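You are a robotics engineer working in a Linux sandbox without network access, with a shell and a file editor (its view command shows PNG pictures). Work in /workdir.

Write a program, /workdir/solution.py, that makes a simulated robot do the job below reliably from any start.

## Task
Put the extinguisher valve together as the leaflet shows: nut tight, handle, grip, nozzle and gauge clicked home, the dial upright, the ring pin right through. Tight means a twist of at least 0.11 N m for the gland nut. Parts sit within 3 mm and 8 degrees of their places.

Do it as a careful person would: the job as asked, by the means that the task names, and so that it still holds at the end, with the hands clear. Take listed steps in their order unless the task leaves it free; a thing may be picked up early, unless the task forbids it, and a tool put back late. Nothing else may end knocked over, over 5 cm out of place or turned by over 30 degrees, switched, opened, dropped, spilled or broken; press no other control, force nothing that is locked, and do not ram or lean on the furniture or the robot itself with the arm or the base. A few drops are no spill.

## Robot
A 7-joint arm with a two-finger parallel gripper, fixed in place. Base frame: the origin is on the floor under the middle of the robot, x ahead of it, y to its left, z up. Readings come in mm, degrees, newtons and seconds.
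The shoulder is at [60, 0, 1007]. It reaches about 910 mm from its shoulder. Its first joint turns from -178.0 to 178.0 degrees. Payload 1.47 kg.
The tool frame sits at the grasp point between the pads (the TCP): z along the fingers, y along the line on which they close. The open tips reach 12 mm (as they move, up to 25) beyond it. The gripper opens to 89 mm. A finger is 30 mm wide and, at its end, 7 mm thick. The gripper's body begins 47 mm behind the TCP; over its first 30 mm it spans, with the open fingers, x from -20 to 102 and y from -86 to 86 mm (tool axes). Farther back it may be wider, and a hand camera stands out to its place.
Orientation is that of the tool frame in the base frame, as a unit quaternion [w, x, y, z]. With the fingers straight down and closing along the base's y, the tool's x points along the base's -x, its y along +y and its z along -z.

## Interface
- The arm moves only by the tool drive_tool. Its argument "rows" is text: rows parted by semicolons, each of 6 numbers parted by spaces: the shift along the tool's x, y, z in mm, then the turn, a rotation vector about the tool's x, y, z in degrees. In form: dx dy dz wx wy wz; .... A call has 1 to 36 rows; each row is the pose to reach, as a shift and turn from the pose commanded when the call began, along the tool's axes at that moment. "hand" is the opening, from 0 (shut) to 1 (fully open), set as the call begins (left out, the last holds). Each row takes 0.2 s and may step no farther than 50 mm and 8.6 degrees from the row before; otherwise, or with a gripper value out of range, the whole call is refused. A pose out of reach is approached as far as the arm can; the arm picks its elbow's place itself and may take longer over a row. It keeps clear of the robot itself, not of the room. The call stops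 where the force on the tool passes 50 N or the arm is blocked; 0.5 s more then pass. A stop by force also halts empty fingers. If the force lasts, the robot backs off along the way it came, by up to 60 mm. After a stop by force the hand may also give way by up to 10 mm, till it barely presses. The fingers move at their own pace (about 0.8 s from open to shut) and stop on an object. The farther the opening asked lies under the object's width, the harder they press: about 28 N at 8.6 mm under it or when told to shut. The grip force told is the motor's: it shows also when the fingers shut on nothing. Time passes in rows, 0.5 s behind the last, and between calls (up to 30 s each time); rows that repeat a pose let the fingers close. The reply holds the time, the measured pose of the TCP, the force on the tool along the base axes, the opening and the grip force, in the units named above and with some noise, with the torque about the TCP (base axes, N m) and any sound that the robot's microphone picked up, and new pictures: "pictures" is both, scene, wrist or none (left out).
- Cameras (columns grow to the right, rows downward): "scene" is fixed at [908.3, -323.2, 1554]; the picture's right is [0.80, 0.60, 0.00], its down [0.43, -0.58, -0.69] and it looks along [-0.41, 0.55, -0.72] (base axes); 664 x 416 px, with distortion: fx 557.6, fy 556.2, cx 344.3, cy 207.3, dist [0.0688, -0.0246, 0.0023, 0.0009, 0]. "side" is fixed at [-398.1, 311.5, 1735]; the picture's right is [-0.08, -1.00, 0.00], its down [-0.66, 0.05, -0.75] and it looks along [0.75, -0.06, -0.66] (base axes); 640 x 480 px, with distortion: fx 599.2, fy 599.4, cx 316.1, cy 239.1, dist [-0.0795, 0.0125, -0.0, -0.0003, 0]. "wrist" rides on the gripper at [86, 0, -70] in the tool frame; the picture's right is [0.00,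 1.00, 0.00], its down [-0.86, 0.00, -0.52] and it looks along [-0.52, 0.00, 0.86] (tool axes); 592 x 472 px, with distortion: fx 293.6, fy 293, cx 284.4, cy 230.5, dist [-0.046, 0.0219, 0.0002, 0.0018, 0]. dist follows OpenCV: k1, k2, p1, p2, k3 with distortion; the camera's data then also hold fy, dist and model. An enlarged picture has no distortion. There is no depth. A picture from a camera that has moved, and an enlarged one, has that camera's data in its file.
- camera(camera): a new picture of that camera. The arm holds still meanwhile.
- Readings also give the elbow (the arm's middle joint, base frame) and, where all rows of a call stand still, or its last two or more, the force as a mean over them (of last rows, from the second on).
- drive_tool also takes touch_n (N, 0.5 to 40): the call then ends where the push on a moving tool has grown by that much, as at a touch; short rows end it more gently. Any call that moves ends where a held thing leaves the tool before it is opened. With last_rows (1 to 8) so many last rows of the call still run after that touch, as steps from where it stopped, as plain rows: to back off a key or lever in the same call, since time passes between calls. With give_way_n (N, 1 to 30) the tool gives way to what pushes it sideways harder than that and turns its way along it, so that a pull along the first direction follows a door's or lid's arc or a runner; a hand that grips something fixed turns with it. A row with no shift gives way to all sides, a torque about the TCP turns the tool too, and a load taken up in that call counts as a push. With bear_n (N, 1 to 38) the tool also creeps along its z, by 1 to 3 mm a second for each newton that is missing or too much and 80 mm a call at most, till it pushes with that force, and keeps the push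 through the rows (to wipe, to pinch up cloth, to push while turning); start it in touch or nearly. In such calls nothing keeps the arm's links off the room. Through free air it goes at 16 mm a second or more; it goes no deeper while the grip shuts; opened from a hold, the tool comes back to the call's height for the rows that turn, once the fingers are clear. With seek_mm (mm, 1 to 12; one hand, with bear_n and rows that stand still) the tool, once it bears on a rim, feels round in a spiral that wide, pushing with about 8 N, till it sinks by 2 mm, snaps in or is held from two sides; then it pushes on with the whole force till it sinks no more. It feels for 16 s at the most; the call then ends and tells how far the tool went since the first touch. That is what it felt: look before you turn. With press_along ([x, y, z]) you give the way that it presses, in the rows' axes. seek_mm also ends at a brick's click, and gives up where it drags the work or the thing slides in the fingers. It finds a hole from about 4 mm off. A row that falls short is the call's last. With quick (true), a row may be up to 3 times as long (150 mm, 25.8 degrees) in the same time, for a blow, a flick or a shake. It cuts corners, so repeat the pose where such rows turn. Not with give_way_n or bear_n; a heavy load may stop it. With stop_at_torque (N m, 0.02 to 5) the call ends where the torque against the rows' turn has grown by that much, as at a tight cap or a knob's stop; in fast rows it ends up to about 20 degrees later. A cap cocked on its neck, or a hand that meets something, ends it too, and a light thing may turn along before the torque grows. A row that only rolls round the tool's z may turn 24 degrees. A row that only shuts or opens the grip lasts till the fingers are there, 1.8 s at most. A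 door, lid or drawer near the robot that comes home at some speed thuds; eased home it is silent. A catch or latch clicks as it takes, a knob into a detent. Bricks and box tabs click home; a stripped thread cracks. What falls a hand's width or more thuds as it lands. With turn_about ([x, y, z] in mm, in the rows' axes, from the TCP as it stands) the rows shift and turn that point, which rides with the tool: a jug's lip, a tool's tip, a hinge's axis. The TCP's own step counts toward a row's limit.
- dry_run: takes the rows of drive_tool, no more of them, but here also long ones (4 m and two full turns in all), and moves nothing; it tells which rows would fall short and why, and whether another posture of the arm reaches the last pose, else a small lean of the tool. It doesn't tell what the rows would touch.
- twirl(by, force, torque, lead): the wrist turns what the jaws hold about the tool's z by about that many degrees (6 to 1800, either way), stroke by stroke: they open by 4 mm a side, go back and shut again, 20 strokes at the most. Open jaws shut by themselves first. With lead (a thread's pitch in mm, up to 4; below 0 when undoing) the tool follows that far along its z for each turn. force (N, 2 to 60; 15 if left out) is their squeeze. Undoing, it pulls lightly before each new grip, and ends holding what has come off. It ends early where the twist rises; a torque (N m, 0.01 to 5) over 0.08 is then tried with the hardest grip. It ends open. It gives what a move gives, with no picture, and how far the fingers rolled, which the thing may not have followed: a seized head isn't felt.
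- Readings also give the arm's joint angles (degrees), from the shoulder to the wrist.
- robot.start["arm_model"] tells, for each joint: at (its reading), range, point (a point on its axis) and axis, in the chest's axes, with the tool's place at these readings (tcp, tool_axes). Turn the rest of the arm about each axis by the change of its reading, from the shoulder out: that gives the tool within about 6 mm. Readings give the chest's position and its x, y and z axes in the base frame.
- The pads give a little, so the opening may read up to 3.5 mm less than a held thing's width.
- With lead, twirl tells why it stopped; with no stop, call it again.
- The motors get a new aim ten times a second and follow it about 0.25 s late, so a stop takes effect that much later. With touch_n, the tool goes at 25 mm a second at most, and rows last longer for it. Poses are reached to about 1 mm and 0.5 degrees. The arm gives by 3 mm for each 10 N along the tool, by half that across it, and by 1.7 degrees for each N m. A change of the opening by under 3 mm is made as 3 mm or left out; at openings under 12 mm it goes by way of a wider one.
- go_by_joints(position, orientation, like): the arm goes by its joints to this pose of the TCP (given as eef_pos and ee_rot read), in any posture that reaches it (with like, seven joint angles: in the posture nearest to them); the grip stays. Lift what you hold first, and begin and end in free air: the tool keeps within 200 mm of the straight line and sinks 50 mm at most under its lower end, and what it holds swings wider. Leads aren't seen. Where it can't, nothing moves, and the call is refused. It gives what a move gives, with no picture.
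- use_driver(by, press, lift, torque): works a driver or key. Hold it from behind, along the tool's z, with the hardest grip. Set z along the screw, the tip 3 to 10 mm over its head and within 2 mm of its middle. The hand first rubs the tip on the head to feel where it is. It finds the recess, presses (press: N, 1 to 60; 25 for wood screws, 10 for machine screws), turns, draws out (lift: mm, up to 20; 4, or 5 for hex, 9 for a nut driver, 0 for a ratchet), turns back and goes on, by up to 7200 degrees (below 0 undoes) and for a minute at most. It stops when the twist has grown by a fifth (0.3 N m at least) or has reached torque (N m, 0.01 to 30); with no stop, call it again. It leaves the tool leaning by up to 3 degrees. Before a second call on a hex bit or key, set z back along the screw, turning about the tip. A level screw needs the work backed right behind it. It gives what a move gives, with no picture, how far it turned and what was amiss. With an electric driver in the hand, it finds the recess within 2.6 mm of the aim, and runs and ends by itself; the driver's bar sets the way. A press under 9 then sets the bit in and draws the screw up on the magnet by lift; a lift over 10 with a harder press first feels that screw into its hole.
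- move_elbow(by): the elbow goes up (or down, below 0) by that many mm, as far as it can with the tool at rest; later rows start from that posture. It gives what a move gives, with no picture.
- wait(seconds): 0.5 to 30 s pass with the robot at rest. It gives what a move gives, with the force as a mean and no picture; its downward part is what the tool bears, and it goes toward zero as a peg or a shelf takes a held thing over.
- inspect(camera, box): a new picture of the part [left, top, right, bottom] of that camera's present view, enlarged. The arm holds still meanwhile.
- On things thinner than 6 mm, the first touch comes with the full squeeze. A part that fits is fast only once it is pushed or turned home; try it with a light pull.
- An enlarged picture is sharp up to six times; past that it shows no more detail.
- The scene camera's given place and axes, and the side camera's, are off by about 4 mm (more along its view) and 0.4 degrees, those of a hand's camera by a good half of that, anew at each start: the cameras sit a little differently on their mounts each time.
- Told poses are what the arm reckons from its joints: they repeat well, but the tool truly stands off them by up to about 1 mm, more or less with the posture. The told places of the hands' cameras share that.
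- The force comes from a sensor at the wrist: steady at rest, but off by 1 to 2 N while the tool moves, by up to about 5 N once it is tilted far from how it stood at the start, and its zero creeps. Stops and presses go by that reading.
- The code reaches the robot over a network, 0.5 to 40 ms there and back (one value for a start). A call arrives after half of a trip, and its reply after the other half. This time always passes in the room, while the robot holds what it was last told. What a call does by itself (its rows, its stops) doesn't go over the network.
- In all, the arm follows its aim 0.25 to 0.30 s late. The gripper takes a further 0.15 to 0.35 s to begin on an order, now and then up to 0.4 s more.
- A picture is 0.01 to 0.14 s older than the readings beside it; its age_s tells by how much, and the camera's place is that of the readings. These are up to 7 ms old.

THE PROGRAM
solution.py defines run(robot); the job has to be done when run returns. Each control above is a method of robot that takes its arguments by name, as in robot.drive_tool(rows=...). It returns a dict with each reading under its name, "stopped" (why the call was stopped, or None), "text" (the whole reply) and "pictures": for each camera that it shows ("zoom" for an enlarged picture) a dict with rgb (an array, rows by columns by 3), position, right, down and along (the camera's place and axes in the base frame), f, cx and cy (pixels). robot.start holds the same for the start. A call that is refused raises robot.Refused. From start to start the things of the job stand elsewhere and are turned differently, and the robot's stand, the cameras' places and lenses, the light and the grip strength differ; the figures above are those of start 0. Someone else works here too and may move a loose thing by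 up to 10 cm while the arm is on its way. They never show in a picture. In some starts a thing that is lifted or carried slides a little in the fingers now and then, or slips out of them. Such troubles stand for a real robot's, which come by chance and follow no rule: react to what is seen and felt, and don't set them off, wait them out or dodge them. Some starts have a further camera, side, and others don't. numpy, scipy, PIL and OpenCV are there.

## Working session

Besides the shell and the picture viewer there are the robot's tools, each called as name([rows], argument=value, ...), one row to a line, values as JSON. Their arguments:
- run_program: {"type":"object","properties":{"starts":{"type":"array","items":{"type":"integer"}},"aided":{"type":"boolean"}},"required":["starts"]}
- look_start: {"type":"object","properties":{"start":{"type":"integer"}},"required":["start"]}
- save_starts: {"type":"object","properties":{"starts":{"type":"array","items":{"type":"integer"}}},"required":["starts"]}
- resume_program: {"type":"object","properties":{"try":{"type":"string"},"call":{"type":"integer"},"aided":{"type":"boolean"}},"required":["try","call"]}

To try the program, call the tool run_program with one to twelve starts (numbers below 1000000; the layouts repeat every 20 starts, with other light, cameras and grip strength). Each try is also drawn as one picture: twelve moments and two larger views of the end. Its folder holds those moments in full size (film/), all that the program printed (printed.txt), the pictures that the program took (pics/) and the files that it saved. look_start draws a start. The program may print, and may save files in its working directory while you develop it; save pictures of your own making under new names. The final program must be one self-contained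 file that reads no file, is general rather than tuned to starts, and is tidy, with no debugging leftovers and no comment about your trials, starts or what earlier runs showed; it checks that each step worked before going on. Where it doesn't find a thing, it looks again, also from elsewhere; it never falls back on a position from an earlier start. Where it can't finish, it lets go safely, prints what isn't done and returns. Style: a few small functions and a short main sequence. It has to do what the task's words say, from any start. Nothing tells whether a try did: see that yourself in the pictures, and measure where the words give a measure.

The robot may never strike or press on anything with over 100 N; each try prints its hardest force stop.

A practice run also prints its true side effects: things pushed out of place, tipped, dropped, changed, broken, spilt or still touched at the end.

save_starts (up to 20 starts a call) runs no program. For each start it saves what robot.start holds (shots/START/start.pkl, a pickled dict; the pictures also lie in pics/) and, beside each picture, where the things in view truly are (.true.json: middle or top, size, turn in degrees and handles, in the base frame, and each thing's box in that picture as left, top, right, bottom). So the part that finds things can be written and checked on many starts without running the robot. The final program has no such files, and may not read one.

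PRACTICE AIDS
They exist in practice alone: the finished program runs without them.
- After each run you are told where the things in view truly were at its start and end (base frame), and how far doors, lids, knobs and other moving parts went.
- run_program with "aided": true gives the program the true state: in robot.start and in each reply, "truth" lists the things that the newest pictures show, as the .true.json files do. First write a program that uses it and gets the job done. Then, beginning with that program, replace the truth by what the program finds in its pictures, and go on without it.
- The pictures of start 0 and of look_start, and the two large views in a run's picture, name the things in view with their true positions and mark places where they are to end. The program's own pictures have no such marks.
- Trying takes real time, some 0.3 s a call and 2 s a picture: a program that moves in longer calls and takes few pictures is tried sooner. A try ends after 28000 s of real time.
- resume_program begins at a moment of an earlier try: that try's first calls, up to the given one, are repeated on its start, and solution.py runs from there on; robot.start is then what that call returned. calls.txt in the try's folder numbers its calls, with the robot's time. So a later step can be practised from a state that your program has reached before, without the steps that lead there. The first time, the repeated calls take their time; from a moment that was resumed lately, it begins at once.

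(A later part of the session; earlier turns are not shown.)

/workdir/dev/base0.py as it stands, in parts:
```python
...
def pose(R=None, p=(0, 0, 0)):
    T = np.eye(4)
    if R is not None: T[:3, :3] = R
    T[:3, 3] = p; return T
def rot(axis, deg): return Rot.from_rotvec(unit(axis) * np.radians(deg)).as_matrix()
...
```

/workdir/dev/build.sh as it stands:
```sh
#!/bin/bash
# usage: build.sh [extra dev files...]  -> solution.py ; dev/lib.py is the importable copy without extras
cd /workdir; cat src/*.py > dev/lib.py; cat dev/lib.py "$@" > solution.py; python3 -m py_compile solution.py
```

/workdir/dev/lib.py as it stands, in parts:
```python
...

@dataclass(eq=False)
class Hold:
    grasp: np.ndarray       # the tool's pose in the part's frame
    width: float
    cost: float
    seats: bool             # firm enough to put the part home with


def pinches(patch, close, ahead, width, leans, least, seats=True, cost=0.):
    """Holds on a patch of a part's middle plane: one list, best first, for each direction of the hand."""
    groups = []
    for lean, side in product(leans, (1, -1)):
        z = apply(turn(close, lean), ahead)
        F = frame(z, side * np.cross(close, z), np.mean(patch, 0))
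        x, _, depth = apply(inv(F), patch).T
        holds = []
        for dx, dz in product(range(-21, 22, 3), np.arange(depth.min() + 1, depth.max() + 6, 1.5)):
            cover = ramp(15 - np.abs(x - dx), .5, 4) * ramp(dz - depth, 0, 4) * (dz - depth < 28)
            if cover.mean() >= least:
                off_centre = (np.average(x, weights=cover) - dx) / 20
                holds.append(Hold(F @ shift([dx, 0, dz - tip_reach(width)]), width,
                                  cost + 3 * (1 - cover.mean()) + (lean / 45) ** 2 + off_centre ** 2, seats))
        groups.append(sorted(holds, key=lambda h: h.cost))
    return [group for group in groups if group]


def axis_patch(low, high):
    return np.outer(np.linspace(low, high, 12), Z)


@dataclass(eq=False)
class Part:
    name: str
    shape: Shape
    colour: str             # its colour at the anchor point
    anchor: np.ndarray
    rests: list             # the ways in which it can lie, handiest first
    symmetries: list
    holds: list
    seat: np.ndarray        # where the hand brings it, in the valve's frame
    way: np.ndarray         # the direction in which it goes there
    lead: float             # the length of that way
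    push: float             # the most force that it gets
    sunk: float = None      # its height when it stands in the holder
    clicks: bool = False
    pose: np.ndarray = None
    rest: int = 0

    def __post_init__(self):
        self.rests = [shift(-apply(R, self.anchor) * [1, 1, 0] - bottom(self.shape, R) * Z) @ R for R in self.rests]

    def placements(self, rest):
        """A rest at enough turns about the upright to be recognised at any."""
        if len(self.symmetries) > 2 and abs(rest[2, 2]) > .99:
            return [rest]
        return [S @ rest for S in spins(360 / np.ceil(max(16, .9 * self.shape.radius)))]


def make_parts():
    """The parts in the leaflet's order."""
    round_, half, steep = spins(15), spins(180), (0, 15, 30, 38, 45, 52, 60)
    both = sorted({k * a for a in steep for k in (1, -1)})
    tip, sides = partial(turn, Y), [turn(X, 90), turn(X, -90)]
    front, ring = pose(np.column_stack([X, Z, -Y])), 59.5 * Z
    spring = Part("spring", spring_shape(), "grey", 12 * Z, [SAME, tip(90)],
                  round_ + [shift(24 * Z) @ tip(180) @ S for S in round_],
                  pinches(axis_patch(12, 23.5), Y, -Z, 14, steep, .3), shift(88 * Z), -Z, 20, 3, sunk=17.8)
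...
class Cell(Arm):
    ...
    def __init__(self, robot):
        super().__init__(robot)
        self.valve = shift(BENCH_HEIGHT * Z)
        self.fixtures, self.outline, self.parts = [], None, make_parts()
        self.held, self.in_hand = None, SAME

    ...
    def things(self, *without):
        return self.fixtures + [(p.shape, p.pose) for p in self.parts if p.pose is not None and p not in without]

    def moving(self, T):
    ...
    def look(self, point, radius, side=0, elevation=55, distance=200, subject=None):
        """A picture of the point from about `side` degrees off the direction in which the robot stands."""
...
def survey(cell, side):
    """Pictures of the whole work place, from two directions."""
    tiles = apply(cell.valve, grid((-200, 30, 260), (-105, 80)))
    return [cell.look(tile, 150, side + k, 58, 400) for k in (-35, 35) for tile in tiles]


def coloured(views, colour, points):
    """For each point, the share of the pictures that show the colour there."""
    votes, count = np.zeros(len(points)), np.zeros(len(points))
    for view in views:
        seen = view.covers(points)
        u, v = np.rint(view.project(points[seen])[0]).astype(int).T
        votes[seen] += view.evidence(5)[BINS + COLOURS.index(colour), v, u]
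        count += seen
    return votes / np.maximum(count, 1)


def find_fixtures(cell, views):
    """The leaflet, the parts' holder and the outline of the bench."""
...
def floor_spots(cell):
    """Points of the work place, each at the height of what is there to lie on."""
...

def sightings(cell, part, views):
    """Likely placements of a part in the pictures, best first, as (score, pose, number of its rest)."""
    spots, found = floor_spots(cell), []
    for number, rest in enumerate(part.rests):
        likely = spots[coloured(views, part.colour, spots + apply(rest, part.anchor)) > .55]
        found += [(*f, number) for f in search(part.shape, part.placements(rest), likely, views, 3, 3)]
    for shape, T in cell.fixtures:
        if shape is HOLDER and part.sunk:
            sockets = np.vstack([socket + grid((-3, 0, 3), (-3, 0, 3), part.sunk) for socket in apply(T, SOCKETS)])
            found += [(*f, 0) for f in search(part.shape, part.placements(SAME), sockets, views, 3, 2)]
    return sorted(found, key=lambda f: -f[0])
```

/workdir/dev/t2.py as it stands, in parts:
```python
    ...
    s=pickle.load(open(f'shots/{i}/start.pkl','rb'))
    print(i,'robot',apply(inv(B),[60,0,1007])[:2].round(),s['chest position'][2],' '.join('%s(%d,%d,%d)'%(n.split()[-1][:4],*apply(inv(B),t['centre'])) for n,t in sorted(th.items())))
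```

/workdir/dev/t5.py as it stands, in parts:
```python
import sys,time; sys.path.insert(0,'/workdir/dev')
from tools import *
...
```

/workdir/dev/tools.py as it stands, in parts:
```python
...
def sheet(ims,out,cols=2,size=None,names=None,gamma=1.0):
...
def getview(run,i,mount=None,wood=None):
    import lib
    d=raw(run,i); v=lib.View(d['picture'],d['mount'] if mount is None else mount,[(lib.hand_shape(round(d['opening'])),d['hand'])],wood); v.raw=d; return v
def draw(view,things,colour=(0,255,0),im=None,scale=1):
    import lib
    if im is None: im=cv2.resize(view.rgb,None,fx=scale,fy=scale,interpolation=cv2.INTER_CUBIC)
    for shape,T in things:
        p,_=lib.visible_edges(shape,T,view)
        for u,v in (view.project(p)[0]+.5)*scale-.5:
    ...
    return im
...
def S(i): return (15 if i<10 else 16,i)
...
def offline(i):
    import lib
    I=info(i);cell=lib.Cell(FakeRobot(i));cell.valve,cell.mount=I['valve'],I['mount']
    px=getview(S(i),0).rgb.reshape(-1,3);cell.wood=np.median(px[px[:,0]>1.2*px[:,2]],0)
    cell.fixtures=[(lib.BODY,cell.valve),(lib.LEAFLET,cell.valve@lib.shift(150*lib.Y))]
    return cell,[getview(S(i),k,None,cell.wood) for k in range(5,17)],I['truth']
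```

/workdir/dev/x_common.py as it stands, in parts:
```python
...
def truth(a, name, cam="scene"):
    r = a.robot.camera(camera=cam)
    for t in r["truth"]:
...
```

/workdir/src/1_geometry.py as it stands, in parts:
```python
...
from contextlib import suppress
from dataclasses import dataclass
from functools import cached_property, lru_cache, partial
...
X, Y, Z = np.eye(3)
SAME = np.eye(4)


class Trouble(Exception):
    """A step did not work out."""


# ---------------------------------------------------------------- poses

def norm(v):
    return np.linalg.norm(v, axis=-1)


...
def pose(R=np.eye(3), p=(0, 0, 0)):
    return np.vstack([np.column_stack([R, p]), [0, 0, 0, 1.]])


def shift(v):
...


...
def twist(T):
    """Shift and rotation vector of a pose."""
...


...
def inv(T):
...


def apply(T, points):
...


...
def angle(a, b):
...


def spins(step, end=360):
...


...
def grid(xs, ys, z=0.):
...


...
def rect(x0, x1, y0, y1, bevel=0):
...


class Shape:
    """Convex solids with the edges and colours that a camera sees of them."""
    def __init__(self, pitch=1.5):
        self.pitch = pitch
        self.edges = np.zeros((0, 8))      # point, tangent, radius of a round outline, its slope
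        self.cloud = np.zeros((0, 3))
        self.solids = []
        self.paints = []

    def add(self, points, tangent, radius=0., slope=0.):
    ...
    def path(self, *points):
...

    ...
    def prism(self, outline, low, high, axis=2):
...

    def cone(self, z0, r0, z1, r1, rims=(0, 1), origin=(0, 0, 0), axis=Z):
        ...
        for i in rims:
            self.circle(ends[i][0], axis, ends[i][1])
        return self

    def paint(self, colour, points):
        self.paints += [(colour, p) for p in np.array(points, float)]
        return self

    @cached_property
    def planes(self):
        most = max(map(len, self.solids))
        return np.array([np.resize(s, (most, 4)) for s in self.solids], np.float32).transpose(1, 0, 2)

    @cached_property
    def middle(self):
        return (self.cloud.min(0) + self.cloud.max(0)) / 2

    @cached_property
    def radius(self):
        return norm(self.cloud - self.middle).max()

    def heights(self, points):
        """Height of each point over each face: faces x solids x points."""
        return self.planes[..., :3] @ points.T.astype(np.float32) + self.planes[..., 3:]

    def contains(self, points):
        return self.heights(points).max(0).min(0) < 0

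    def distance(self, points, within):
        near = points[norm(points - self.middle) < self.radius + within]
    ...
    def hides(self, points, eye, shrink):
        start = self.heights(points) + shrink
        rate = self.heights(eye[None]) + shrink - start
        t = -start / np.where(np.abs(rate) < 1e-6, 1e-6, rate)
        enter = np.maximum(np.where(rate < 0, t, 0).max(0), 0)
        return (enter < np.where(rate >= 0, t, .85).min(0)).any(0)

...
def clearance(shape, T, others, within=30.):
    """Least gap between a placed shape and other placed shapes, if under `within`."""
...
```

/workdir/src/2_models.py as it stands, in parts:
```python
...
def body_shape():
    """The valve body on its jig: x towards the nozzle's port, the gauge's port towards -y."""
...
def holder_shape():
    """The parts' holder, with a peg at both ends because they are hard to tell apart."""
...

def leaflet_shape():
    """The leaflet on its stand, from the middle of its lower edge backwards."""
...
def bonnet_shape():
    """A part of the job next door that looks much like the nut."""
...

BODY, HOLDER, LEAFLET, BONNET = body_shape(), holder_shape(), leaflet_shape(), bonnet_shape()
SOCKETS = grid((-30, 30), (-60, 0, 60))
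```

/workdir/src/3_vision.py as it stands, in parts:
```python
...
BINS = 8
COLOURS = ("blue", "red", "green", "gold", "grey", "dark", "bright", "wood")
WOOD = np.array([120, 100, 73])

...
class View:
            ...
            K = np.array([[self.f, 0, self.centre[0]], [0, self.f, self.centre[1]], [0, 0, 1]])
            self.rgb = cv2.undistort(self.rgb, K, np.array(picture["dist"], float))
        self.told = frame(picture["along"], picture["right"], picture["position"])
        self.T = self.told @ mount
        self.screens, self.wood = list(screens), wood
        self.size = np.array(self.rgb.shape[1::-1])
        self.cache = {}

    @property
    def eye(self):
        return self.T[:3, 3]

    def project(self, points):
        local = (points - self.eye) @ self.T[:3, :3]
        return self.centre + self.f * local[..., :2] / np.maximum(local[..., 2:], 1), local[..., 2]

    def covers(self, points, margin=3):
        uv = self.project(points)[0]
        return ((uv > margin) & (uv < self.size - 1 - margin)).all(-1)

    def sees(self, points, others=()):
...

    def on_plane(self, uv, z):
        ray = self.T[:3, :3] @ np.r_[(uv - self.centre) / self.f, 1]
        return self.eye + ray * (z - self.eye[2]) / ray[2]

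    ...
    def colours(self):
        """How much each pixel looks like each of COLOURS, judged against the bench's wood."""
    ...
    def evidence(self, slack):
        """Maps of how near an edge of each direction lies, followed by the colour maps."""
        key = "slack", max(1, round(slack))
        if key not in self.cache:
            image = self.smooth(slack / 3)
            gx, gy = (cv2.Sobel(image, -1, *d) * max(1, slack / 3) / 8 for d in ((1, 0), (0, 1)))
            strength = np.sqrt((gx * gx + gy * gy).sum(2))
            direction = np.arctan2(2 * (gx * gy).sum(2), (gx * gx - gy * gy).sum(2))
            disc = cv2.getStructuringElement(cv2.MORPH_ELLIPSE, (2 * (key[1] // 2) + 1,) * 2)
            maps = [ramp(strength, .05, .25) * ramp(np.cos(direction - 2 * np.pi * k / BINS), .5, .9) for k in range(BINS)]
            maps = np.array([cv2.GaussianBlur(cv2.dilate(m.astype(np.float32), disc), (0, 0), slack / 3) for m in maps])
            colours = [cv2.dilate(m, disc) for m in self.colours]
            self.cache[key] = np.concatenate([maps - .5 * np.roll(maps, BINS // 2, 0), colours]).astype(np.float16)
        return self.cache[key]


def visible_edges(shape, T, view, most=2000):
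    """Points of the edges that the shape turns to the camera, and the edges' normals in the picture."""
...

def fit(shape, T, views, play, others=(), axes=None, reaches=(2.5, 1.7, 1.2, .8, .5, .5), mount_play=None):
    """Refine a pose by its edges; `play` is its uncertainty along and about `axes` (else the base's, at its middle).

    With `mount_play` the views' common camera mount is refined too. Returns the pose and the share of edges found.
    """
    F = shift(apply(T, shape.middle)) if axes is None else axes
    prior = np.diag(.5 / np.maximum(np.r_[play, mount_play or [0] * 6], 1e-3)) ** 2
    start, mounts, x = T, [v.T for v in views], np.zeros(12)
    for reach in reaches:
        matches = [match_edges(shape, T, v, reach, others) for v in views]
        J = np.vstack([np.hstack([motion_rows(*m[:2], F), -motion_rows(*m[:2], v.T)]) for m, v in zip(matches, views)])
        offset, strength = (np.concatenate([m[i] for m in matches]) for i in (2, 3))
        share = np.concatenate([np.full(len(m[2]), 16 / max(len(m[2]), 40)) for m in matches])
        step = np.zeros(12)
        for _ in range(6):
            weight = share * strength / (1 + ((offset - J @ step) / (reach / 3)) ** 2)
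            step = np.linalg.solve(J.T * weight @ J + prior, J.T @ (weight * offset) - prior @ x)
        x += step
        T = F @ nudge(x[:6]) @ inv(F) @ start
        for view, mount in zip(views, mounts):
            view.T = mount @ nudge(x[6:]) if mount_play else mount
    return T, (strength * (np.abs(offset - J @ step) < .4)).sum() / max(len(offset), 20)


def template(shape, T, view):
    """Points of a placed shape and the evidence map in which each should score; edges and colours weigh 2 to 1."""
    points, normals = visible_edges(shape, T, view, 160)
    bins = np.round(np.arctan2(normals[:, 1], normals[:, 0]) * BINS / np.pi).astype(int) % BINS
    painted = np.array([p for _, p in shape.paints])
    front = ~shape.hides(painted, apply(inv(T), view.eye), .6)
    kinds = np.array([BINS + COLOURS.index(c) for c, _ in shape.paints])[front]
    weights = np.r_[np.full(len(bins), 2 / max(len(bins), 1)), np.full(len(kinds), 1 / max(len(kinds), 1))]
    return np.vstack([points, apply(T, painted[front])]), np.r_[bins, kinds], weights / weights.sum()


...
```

```bash
cd /workdir && python3 - <<'EOF'
p='src/3_vision.py';s=open(p).read()
s=s[:s.index('def template(')]
s=s.replace(".astype(np.float16)","")
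s+='''def edge_marks(shape, T, view):
    """Edge points of a placed shape, and the evidence map in which each should score."""
    points, normals = visible_edges(shape, T, view, 150)
    return points, np.round(np.arctan2(normals[:, 1], normals[:, 0]) * BINS / np.pi).astype(int) % BINS


def colour_marks(shape, T, view):
    front = ~shape.hides(shape.painted, apply(inv(T), view.eye), .6)
    return apply(T, shape.painted[front]), BINS + shape.colours[front]


def support(marks, shape, T, spots, views, slack):
    """How well the views bear out the marks of the shape at pose T, shifted to each of some close-lying spots."""
    middle, total, weight = spots.mean(0), np.zeros(len(spots)), np.zeros(len(spots))
    for view in views:
        points, kinds = marks(shape, shift(middle) @ T, view)
        if len(points):
            maps = view.evidence(slack * view.f / norm(middle + T[:3, 3] - view.eye))
            rays, moves = (np.float32(view.lens @ p.T) for p in (points - view.eye, spots - middle))
            u, v, w = rays[:, None] + moves[..., None]
            u, v = u / w, v / w
            inside = (u > 0) & (u < view.size[0] - 1) & (v > 0) & (v < view.size[1] - 1)
            values = cv2.remap(maps.reshape(-1, view.size[0]), u, v + np.float32(kinds * view.size[1]), cv2.INTER_NEAREST)
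            total += (values * inside).mean(1)
            weight += inside.mean(1)
    return total / np.maximum(weight + .03, .8)


def scores(shape, T, spots, views, slack):
    """Edges and colours together; the edges are tried only where the colours fit."""
    marks = support(colour_marks, shape, T, spots, views, slack) / 3
    likely = marks > .15
    if likely.any():
        marks[likely] += support(edge_marks, shape, T, spots[likely], views, slack) * 2 / 3
    return marks


def search(shape, poses, spots, views, slack, count=4):
    """The best few distinct placements among the poses shifted to the spots, as (score, pose)."""
    if not len(spots):
        return []
    found = []
    tiles = np.unique(np.floor((spots[:, :2] - spots[:, :2].min(0)) / 80), axis=0, return_inverse=True)[1].ravel()
    for near in (spots[tiles == tile] for tile in range(tiles.max() + 1)):
        middle = near.mean(0) + 15 * Z
        facing = sorted(views, key=lambda v: angle(middle - v.eye, v.T[:3, 2]) + 25 * ~v.sees(middle[None])[0])
        for T in poses:
            marks = scores(shape, T, near, facing[:3 + int(shape.radius > 200)], slack)
            found += [(marks[i], shift(near[i]) @ T) for i in np.argsort(-marks)[:6] if marks[i] > .3]
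    best = []
    for mark, T in sorted(found, key=lambda f: -f[0]):
        if all(norm(apply(T, shape.middle) - apply(U, shape.middle)) > 15 for _, U in best):
            best.append((mark, T))
            if len(best) == count:
                break
    return best


'''
s=s.replace('''    def project(self''','''    @property
    def lens(self):
        return np.array([[self.f, 0, self.centre[0]], [0, self.f, self.centre[1]], [0, 0, 1]]) @ self.T[:3, :3].T

    def project(self''')
s=s.replace('''COLOURS = ("blue", "red", "green", "gold", "grey", "dark", "bright", "wood")\n''','')
open(p,'w').write(s)
p='src/1_geometry.py';s=open(p).read()
s=s.replace("        self.paints = []\n","        self.painted, self.colours = np.zeros((0, 3)), np.zeros(0, int)\n")
s=s.replace("        self.paints += [(colour, p) for p in np.array(points, float)]\n","        self.painted = np.vstack([self.painted, points])\n        self.colours = np.r_[self.colours, [COLOURS.index(colour)] * len(points)]\n")
s=s.replace("SAME = np.eye(4)\n",'''SAME = np.eye(4)\nCOLOURS = ("blue", "red", "green", "gold", "grey", "dark", "bright", "wood")\n''')
s=s.replace('''    return np.vstack([np.column_stack([R, p]), [0, 0, 0, 1.]])''','''    T = np.eye(4)
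    T[:3, :3], T[:3, 3] = R, p
    return T''')
s=s.replace('''    return np.linalg.norm(v, axis=-1)''','''    return np.sqrt(np.square(v).sum(-1))''')
open(p,'w').write(s)
EOF
bash dev/build.sh; export OMP_NUM_THREADS=1 OPENBLAS_NUM_THREADS=1; (python3 -m cProfile -s tottime dev/t6.py 0 | head -22 & python3 dev/t6.py 13; wait)
```

```text
13 holder [ 0.2 -0.7] -0.6 leaf (array([ 9., -2.]), -2) | spri 0.65 r0 e0 !!0.66 2s | stem 0.73 r0 e3 0.59 0s | nut 0.93 r2 e1 0.81 1s | hand 0.79 r1 e2 0.63 11s | grip 0.90 r0 e2 0.53 1s | pin 0.75 r0 e1 0.62 0s | gaug 0.54 r8 e8 !!0.86 5s | nozz 0.74 r0 e2 0.60 1s | 2 4
0 holder [-0.9  0.4] 0.5 leaf (array([5., 1.]), 0) | spri MISS !!0.77 2s | stem 0.80 r0 e0 0.58 0s | nut 0.91 r0 e2 0.87 1s | hand 0.83 r1 e2 0.56 13s | grip 0.87 r3 e7 0.46 1s | pin 0.78 r0 e2 0.50 0s | gaug 0.88 r0 e3 !!0.89 7s | nozz 0.90 r0 e0 0.62 1s | 3 4
         20598699 function calls (20584065 primitive calls) in 34.383 seconds

   Ordered by: internal time

   ncalls  tottime  percall  cumtime  percall filename:lineno(function)
    41233    4.379    0.000   27.064    0.001 lib.py:508(support)
   137860    3.474    0.000    5.927    0.000 lib.py:194(hides)
  1235153    3.078    0.000    3.078    0.000 {method 'reduce' of 'numpy.ufunc' objects}
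   124288    1.829    0.000    1.829    0.000 {remap}
   124720    1.816    0.000    3.624    0.000 lib.py:416(evidence)
   275744    1.374    0.000    1.523    0.000 lib.py:183(heights)
    96980    1.201    0.000    1.228    0.000 lib.py:378(project)
   412134    1.074    0.000    2.975    0.000 _methods.py:117(_mean)
    41102    0.903    0.000    8.482    0.000 lib.py:432(visible_edges)
   279471    0.764    0.000    0.798    0.000 lib.py:70(apply)
       44    0.731    0.017    3.047    0.069 lib.py:694(pinches)
    41102    0.682    0.000    3.235    0.000 lib.py:201(outline)
   372504    0.583    0.000    1.326    0.000 lib.py:515(<genexpr>)
   187348    0.549    0.000    1.330    0.000 lib.py:352(ramp)
    43235    0.542    0.000    1.779    0.000 numeric.py:1556(cross)
   248336    0.493    0.000    0.743    0.000 lib.py:374(lens)
```

```bash
cd /workdir && python3 - <<'EOF'
def sub(path,a,b,n=1):
    s=open(path).read(); assert a in s,(path,a); open(path,'w').write(s.replace(a,b))
G,M,V,F,C='src/1_geometry.py','src/2_models.py','src/3_vision.py','src/7_find.py','src/6_cell.py'
sub(G,"np.where(rate >= 0, t, .85).min(0)).any(0)","np.where(rate >= 0, t, 1 - 18 / norm(eye - points)).min(0)).any(0)")
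sub(V,'''    def on_plane(self''','''    @cached_property
    def clear(self):
        """Map of the pixels that no screen takes up."""
        columns, rows = self.size // 8
        pixels = grid((np.arange(columns) + .5) * self.size[0] / columns, (np.arange(rows) + .5) * self.size[1] / rows, 1)
        seen = self.sees(self.eye + 900 * pixels @ np.linalg.inv(self.lens).T).reshape(columns, rows).T
        return cv2.resize(np.float32(seen), self.size, interpolation=cv2.INTER_NEAREST)

    def read(self, image, points):
        """The image's values at the points, and 0 beyond its borders."""
        u, v = np.rint(self.project(points)[0]).astype(int).T
        return image[np.clip(v, 0, self.size[1] - 1), np.clip(u, 0, self.size[0] - 1)] * self.covers(points)

    def on_plane(self''')
sub(V,'''            inside = (u > 0) & (u < view.size[0] - 1) & (v > 0) & (v < view.size[1] - 1)
''','''            inside = cv2.remap(view.clear, u, v, cv2.INTER_NEAREST)
''')
sub(V,"25 * ~v.sees(middle[None])[0])","40 * (1 - v.read(v.clear, near + 15 * Z).mean()))")
sub(F,'''        seen = view.covers(points)
        u, v = np.rint(view.project(points[seen])[0]).astype(int).T
        votes[seen] += view.evidence(5)[BINS + COLOURS.index(colour), v, u]
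        count += seen
''','''        seen = view.read(view.clear, points)
        votes += seen * view.read(view.evidence(5)[BINS + COLOURS.index(colour)], points)
        count += seen
''')
s=open(F).read()
s=s[:s.index('def sightings(')]
s=s.replace('''    return [cell.look(tile, 150, side + k, 58, 400) for k in (-35, 35) for tile in tiles]''','''    return cell.screened([cell.look(tile, 150, side + k, 58, 400) for k in (-35, 35) for tile in tiles])''')
s+='''@dataclass(eq=False)
class Sighting:
    part: Part
    pose: np.ndarray
    rest: int
    score: float = 0.

    @property
    def middle(self):
        return apply(self.pose, self.part.shape.middle)


def refine(sighting, views, slack, loose=False):
    """The sighting fitted closely and rated. A loose fit lets the part lean."""
    shape = sighting.part.shape
    T, edges = fit(shape, sighting.pose, views, (3, 3, 3, 6, 6, 6) if loose else (3, 3, .6, 0, 0, 8), tolerance=slack / 4)
    colours = support(colour_marks, shape, pose(T[:3, :3]), T[None, :3, 3], views, slack / 2)[0]
    return replace(sighting, pose=T, score=.65 * edges + .35 * colours - .03 * min(sighting.rest, 2) - .04 * loose)


def sightings(cell, part, views, slack, near=None):
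    """Likely placements of a part, anywhere or near a point."""
    spots, found = floor_spots(cell), []
    sockets = [apply(T, SOCKETS) for shape, T in cell.fixtures if shape is HOLDER and part.sunk]
    trials = [(number, rest, spots, apply(rest, part.anchor)) for number, rest in enumerate(part.rests)]
    trials += [(0, SAME, np.vstack([s + grid((-3, 0, 3), (-3, 0, 3), part.sunk) for s in sockets[0]]), None)] if sockets else []
    for number, rest, spots, anchor in trials:
        if near is not None:
            spots = spots[norm((spots - near)[:, :2]) < part.shape.radius + 15]
        if anchor is not None:
            spots = spots[coloured(views, part.colour, spots + anchor) > .55]
        found += [Sighting(part, T, number, score) for score, T in search(part.shape, part.placements(rest), spots, views, slack)]
    found = [refine(f, views, slack) for f in sorted(found, key=lambda f: -f.score)[:12] if f.score > .4]
    return found + [refine(f, views, slack, True) for f in sorted(found, key=lambda f: -f.score)[:2]]


def recognise(cell, views, slack, near=None):
    """Sightings of all loose things, best first; where several claim one place, the best has it."""
    kinds = [p for p in cell.parts if not p.home] + [BONNET]
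    kept = []
    for f in sorted((f for part in kinds for f in sightings(cell, part, views, slack, near)), key=lambda f: -f.score):
        if f.score > .4 and clearance(f.part.shape, f.pose, [(k.part.shape, k.pose) for k in kept], 0) > -2.5:
            kept.append(f)
    return kept


def take_stock(cell, views):
    found = recognise(cell, views, 3)
    cell.strangers = [(BONNET.shape, f.pose) for f in found if f.part is BONNET and f.score > .6]
    for part in cell.parts:
        if not part.home:
            part.guesses = [f for f in found if f.part is part][:3]
            part.pose = part.guesses[0].pose if part.guesses else None


def examine(cell, part, T):
    """Look closely at where the part should be, and take over its exact pose if it is there."""
    middle, radius = apply(T, part.shape.middle), part.shape.radius
    views = [cell.look(middle, 1.15 * radius + 22, side, 52, 190 + radius, part) for side in (-50, 50)]
    found = [f for f in recognise(cell, cell.screened(views), 2.4, middle) if f.part is part and f.score > .55]
    if found:
        part.pose, part.rest = found[0].pose, found[0].rest
    return bool(found)


def locate(cell, part):
    """Find the part exactly; if it is not where it was last seen, survey the bench again from other sides."""
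    if part.pose is not None and examine(cell, part, part.pose):
        return
    for side in (0, 40, -40):
        take_stock(cell, survey(cell, side))
        if any(examine(cell, part, guess.pose) for guess in part.guesses):
            return
    part.pose = None
    raise Lost(f"the {part.name} was not found")


'''
open(F,'w').write(s)
sub(G,"from dataclasses import dataclass","from dataclasses import dataclass, replace")
sub(G,'''    """A step did not work out."""
''','''    """A step did not work out."""


class Lost(Trouble):
    """Trying the step again would not help."""
''')
sub(V,"mount_play=None):","mount_play=None, tolerance=.4):")
sub(V,"np.abs(offset - J @ step) < .4)","np.abs(offset - J @ step) < tolerance)")
sub(M,"BODY, HOLDER, LEAFLET, BONNET = body_shape(), holder_shape(), leaflet_shape(), bonnet_shape()","BODY, HOLDER, LEAFLET = body_shape(), holder_shape(), leaflet_shape()")
P='src/5_parts.py'
sub(P,'''    holds: list
    seat: np.ndarray        # where the hand brings it, in the valve's frame
    way: np.ndarray         # the direction in which it goes there
    lead: float             # the length of that way
    push: float             # the most force that it gets
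''','''    holds: list = None
    seat: np.ndarray = None     # where the hand brings it, in the valve's frame
    way: np.ndarray = None      # the direction in which it goes there
    lead: float = 0.            # the length of that way
    push: float = 0.            # the most force that it gets
''')
sub(P,'''    rest: int = 0
''','''    rest: int = 0
    home: bool = False
    guesses: tuple = ()
''')
sub(P,'''def make_parts():''','''BONNET = Part("bonnet", bonnet_shape(), "grey", 15 * Z, [SAME], spins(90))


def make_parts():''')
sub(C,"self.fixtures, self.outline, self.parts = [], None, make_parts()","self.fixtures, self.strangers, self.outline, self.parts = [], [], None, make_parts()")
sub(C,'''        return self.fixtures + [(p.shape, p.pose) for p in self.parts if p.pose is not None and p not in without]
''','''        placed = [(p.shape, p.pose) for p in self.parts if p.pose is not None and p not in (self.held, *without)]
        return self.fixtures + self.strangers + placed

    def screened(self, views):
        """The views, with the valve marked as hiding what lies behind it."""
        for view in views:
            view.screens += [(UPRIGHT, self.valve)] + [(p.shape, p.pose) for p in self.parts if p.home]
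        return views
''')
sub(M,"SOCKETS =",'''UPRIGHT = Shape(4).cone(10, 19, 45, 19).prism(rect(-20, 30, -28, 18, 5), 45, 77).cone(77, 16, 99, 11)
SOCKETS =''')
sub('dev/tools.py',"[getview(S(i),k,None,cell.wood) for k in range(5,17)]","cell.screened([getview(S(i),k,None,cell.wood) for k in range(5,17)])")
EOF
cat > dev/t6.py <<'EOF'
import sys,time; sys.path.insert(0,'/workdir/dev')
from tools import *
from lib import *
for i in map(int,sys.argv[1:]):
    t=time.time();cell,vs,truth=offline(i);t1=time.time()
    find_fixtures(cell,vs);t2=time.time();o=''
    L=cell.fixtures[1][1];H=cell.fixtures[2][1] if len(cell.fixtures)>2 else SAME
    th=truth['valve parts holder'];tl=truth.get('leaflet')
    o+='%2d h%.1f %.1f L%s'%(i,norm(H[:2,3]-th['centre'][:2]),(twist(H)[5]-th['yaw']+90)%180-90,'(%d %d)'%(norm(apply(L,96*Y)[:2]-tl['centre'][:2]),round(twist(L)[5]-tl['yaw'])) if tl else '%d,%d,%d'%tuple(twist(inv(cell.valve)@L)[[0,1,5]]))
    found=recognise(cell,vs,3)
    for p in cell.parts:
        tr=[v for k,v in truth.items() if p.name.split()[-1] in k and not k.startswith('tap')][0]
        f=[x for x in found if x.part is p];err=[norm(x.middle-tr['centre']) for x in f]
        good=[k for k,e in enumerate(err) if e<12];bad=[k for k,e in enumerate(err) if e>=12]
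        o+='|%s %s %s'%(p.name.split()[-1][:3],'%d r%d e%d'%(100*f[good[0]].score,f[good[0]].rest,err[good[0]]) if good else 'MISS',('%s%d'%('!!' if bad[0]==0 else '',100*f[bad[0]].score)) if bad else '-')
    print(o,'|B',[int(100*x.score) for x in found if x.part is BONNET],'%.0fs'%(time.time()-t2),flush=True)
    ims=[]
    for v in vs:
        im=draw(v,[(x.part.shape,x.pose) for x in found]+cell.fixtures[1:])
        for x in found: cv2.putText(im,'%s%d'%(x.part.name[:3],100*x.score),tuple(map(int,v.project(x.middle)[0]+10)),0,.6,(255,0,255),2)
        ims.append(im)
    sheet(ims,f'/workdir/v/sv{i}.png',4,(420,338))
EOF
bash dev/build.sh; export OMP_NUM_THREADS=1 OPENBLAS_NUM_THREADS=1; (python3 dev/t6.py 0 1 2 3 4 5 6 7 8 9 & python3 dev/t6.py 10 11 12 13 14 15 16 17 18 19; wait) | sort -n
```

```text
 0 h1.0 0.5 L(4 0)|spr 71 r0 e1 63|ste 88 r0 e0 57|nut 90 r0 e0 -|han 81 r1 e1 52|gri 85 r0 e0 -|pin 84 r0 e1 -|gau 81 r0 e1 67|noz 87 r0 e0 54 |B [93, 92, 92, 89, 88] 30s
 1 h0.4 -0.5 L(4 0)|spr MISS !!72|ste 76 r0 e1 49|nut 77 r0 e1 -|han 64 r1 e2 -|gri 78 r0 e2 -|pin 78 r0 e3 -|gau 61 r0 e2 -|noz 78 r0 e1 58 |B [81, 80, 75, 74, 72] 30s
 2 h2.2 -0.3 L(3 0)|spr 65 r0 e3 56|ste 83 r0 e2 47|nut 87 r0 e2 56|han 80 r1 e3 45|gri 86 r0 e2 68|pin 83 r0 e2 -|gau 83 r0 e2 -|noz 54 r0 e3 50 |B [91, 88, 87, 85, 78] 34s
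 3 h0.8 0.3 L(5 1)|spr MISS !!65|ste 82 r0 e0 56|nut MISS -|han 83 r1 e0 44|gri 80 r0 e0 -|pin 81 r0 e1 -|gau 83 r0 e0 66|noz 64 r0 e0 59 |B [88, 87, 87, 84, 83, 72] 35s
 4 h1.0 -0.2 L(7 1)|spr 68 r0 e0 66|ste 82 r0 e2 55|nut 71 r0 e1 -|han 72 r1 e1 46|gri 81 r0 e0 -|pin 57 r0 e1 41|gau 71 r0 e2 -|noz 62 r0 e0 - |B [75, 75, 75, 74, 72] 31s
 5 h1.6 -0.3 L(6 -1)|spr 67 r0 e2 !!81|ste 84 r0 e1 54|nut 87 r0 e3 -|han 73 r1 e2 47|gri 83 r0 e2 -|pin 83 r0 e3 48|gau 80 r0 e1 -|noz 79 r0 e1 53 |B [94, 90, 89, 87, 86] 34s
 6 h1.3 -0.5 L(5 2)|spr 58 r0 e4 !!70|ste 87 r0 e0 53|nut 88 r0 e1 -|han 87 r1 e1 50|gri 80 r0 e2 -|pin 82 r0 e1 42|gau 81 r0 e0 66|noz 73 r0 e1 58 |B [94, 94, 93, 91, 90] 34s
 7 h1.1 -0.5 L(5 0)|spr 52 r0 e1 !!54|ste 87 r0 e2 54|nut 82 r0 e1 -|han 82 r1 e1 55|gri 76 r0 e1 -|pin 73 r0 e0 -|gau 61 r0 e1 !!64|noz 61 r0 e2 52 |B [92, 89, 84, 83, 80] 35s
 8 h0.7 0.1 L(2 0)|spr 62 r0 e1 53|ste 77 r0 e1 50|nut 78 r0 e1 -|han 64 r1 e1 48|gri 75 r0 e2 62|pin 75 r0 e1 -|gau 75 r0 e2 -|noz 65 r0 e1 50 |B [86, 80, 79, 76, 75] 35s
 9 h1.2 0.5 L(1 1)|spr 73 r0 e1 62|ste 79 r0 e2 53|nut 84 r0 e3 -|han 80 r1 e2 42|gri 83 r0 e1 -|pin 85 r0 e2 -|gau 84 r0 e2 -|noz 77 r0 e1 61 |B [93, 93, 91, 89, 89] 28s
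10 h1.4 0.4 L(1 0)|spr 70 r0 e2 62|ste 88 r0 e2 52|nut 91 r0 e1 -|han 86 r1 e1 50|gri 83 r0 e1 -|pin 84 r0 e1 43|gau 81 r0 e1 65|noz 71 r0 e0 63 |B [92, 90, 89, 89, 87] 34s
11 h0.7 0.0 L(2 0)|spr 66 r0 e0 63|ste 87 r0 e0 53|nut 87 r0 e1 -|han 76 r1 e0 51|gri 81 r0 e1 -|pin 86 r0 e1 -|gau 82 r0 e1 65|noz 73 r0 e1 50 |B [91, 91, 91, 88, 88] 34s
12 h2.0 0.3 L(6 -1)|spr MISS !!81|ste 82 r0 e1 52|nut 82 r0 e1 -|han 77 r1 e1 50|gri 83 r0 e1 -|pin 85 r0 e2 -|gau 81 r0 e1 -|noz 73 r0 e1 52 |B [93, 93, 92, 90, 89] 32s
13 h0.8 -0.6 L(11 0)|spr 56 r0 e1 !!60|ste 79 r0 e0 53|nut 80 r0 e2 -|han 63 r1 e1 41|gri 78 r0 e1 -|pin 68 r0 e2 48|gau MISS !!59|noz MISS !!51 |B [74, 73, 68] 35s
14 h1.7 -0.5 L(1 0)|spr 68 r0 e1 66|ste 87 r0 e1 55|nut 82 r0 e1 65|han 73 r1 e1 49|gri 74 r0 e2 44|pin 83 r0 e0 41|gau 85 r0 e1 -|noz 64 r0 e2 44 |B [95, 93, 93, 92, 90] 32s
15 h1.6 0.2 L(5 1)|spr 70 r0 e1 !!78|ste 88 r0 e2 51|nut 78 r0 e2 -|han 83 r1 e1 50|gri 72 r0 e1 -|pin 84 r0 e2 -|gau 79 r0 e2 -|noz 75 r0 e2 49 |B [94, 93, 91, 89, 89] 30s
16 h1.6 -0.3 L(7 0)|spr 64 r0 e1 !!67|ste 84 r0 e0 56|nut 88 r0 e1 -|han 74 r1 e1 47|gri 87 r0 e1 -|pin 82 r0 e2 -|gau 62 r0 e2 -|noz 63 r0 e2 61 |B [76, 75, 73, 72, 68] 31s
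17 h1.5 -0.2 L(3 -1)|spr 67 r0 e1 56|ste 82 r0 e1 56|nut 87 r0 e1 -|han 79 r1 e1 52|gri 85 r0 e1 -|pin 87 r0 e1 49|gau 74 r0 e1 65|noz 65 r0 e1 56 |B [81, 81, 78, 78, 77] 37s
18 h0.7 0.0 L(1 -1)|spr 61 r0 e0 !!68|ste 73 r0 e1 51|nut 68 r0 e0 -|han 77 r1 e1 49|gri 75 r0 e1 -|pin 82 r0 e1 -|gau 69 r0 e0 -|noz 76 r0 e0 53 |B [83, 82, 80, 77, 75] 32s
19 h0.6 0.1 L(4 0)|spr MISS !!62|ste 81 r0 e1 57|nut 80 r0 e3 -|han 74 r1 e1 51|gri 78 r0 e2 -|pin 80 r0 e3 -|gau 82 r0 e1 -|noz 79 r0 e2 55 |B [78, 77, 75, 75, 73] 31s
```

```bash
cd /workdir; ls; wc -l src/*.py dev/*.py
```

```text
__pycache__
dev
pics
runs
shots
solution.py
src
start0
v
   224 src/1_geometry.py
   124 src/2_models.py
   224 src/3_vision.py
   129 src/4_arm.py
   103 src/5_parts.py
   108 src/6_cell.py
   172 src/7_find.py
    92 dev/base0.py
    30 dev/e1.py
    32 dev/e2.py
    30 dev/e3.py
    18 dev/e4.py
     8 dev/e5.py
    21 dev/e6.py
    31 dev/e7.py
    37 dev/e8.py
     6 dev/e9.py
    30 dev/ex.py
    19 dev/g1.py
    26 dev/k1.py
    27 dev/kin1.py
  1084 dev/lib.py
    21 dev/m1.py
    21 dev/m2.py
    19 dev/m3.py
    54 dev/m4.py
    32 dev/m5.py
    20 dev/t1.py
    12 dev/t2.py
    13 dev/t3.py
    33 dev/t4.py
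    14 dev/t5.py
    22 dev/t6.py
    57 dev/tools.py
   125 dev/vis0.py
    30 dev/x_common.py
    24 dev/x_log.py
  3072 total
```

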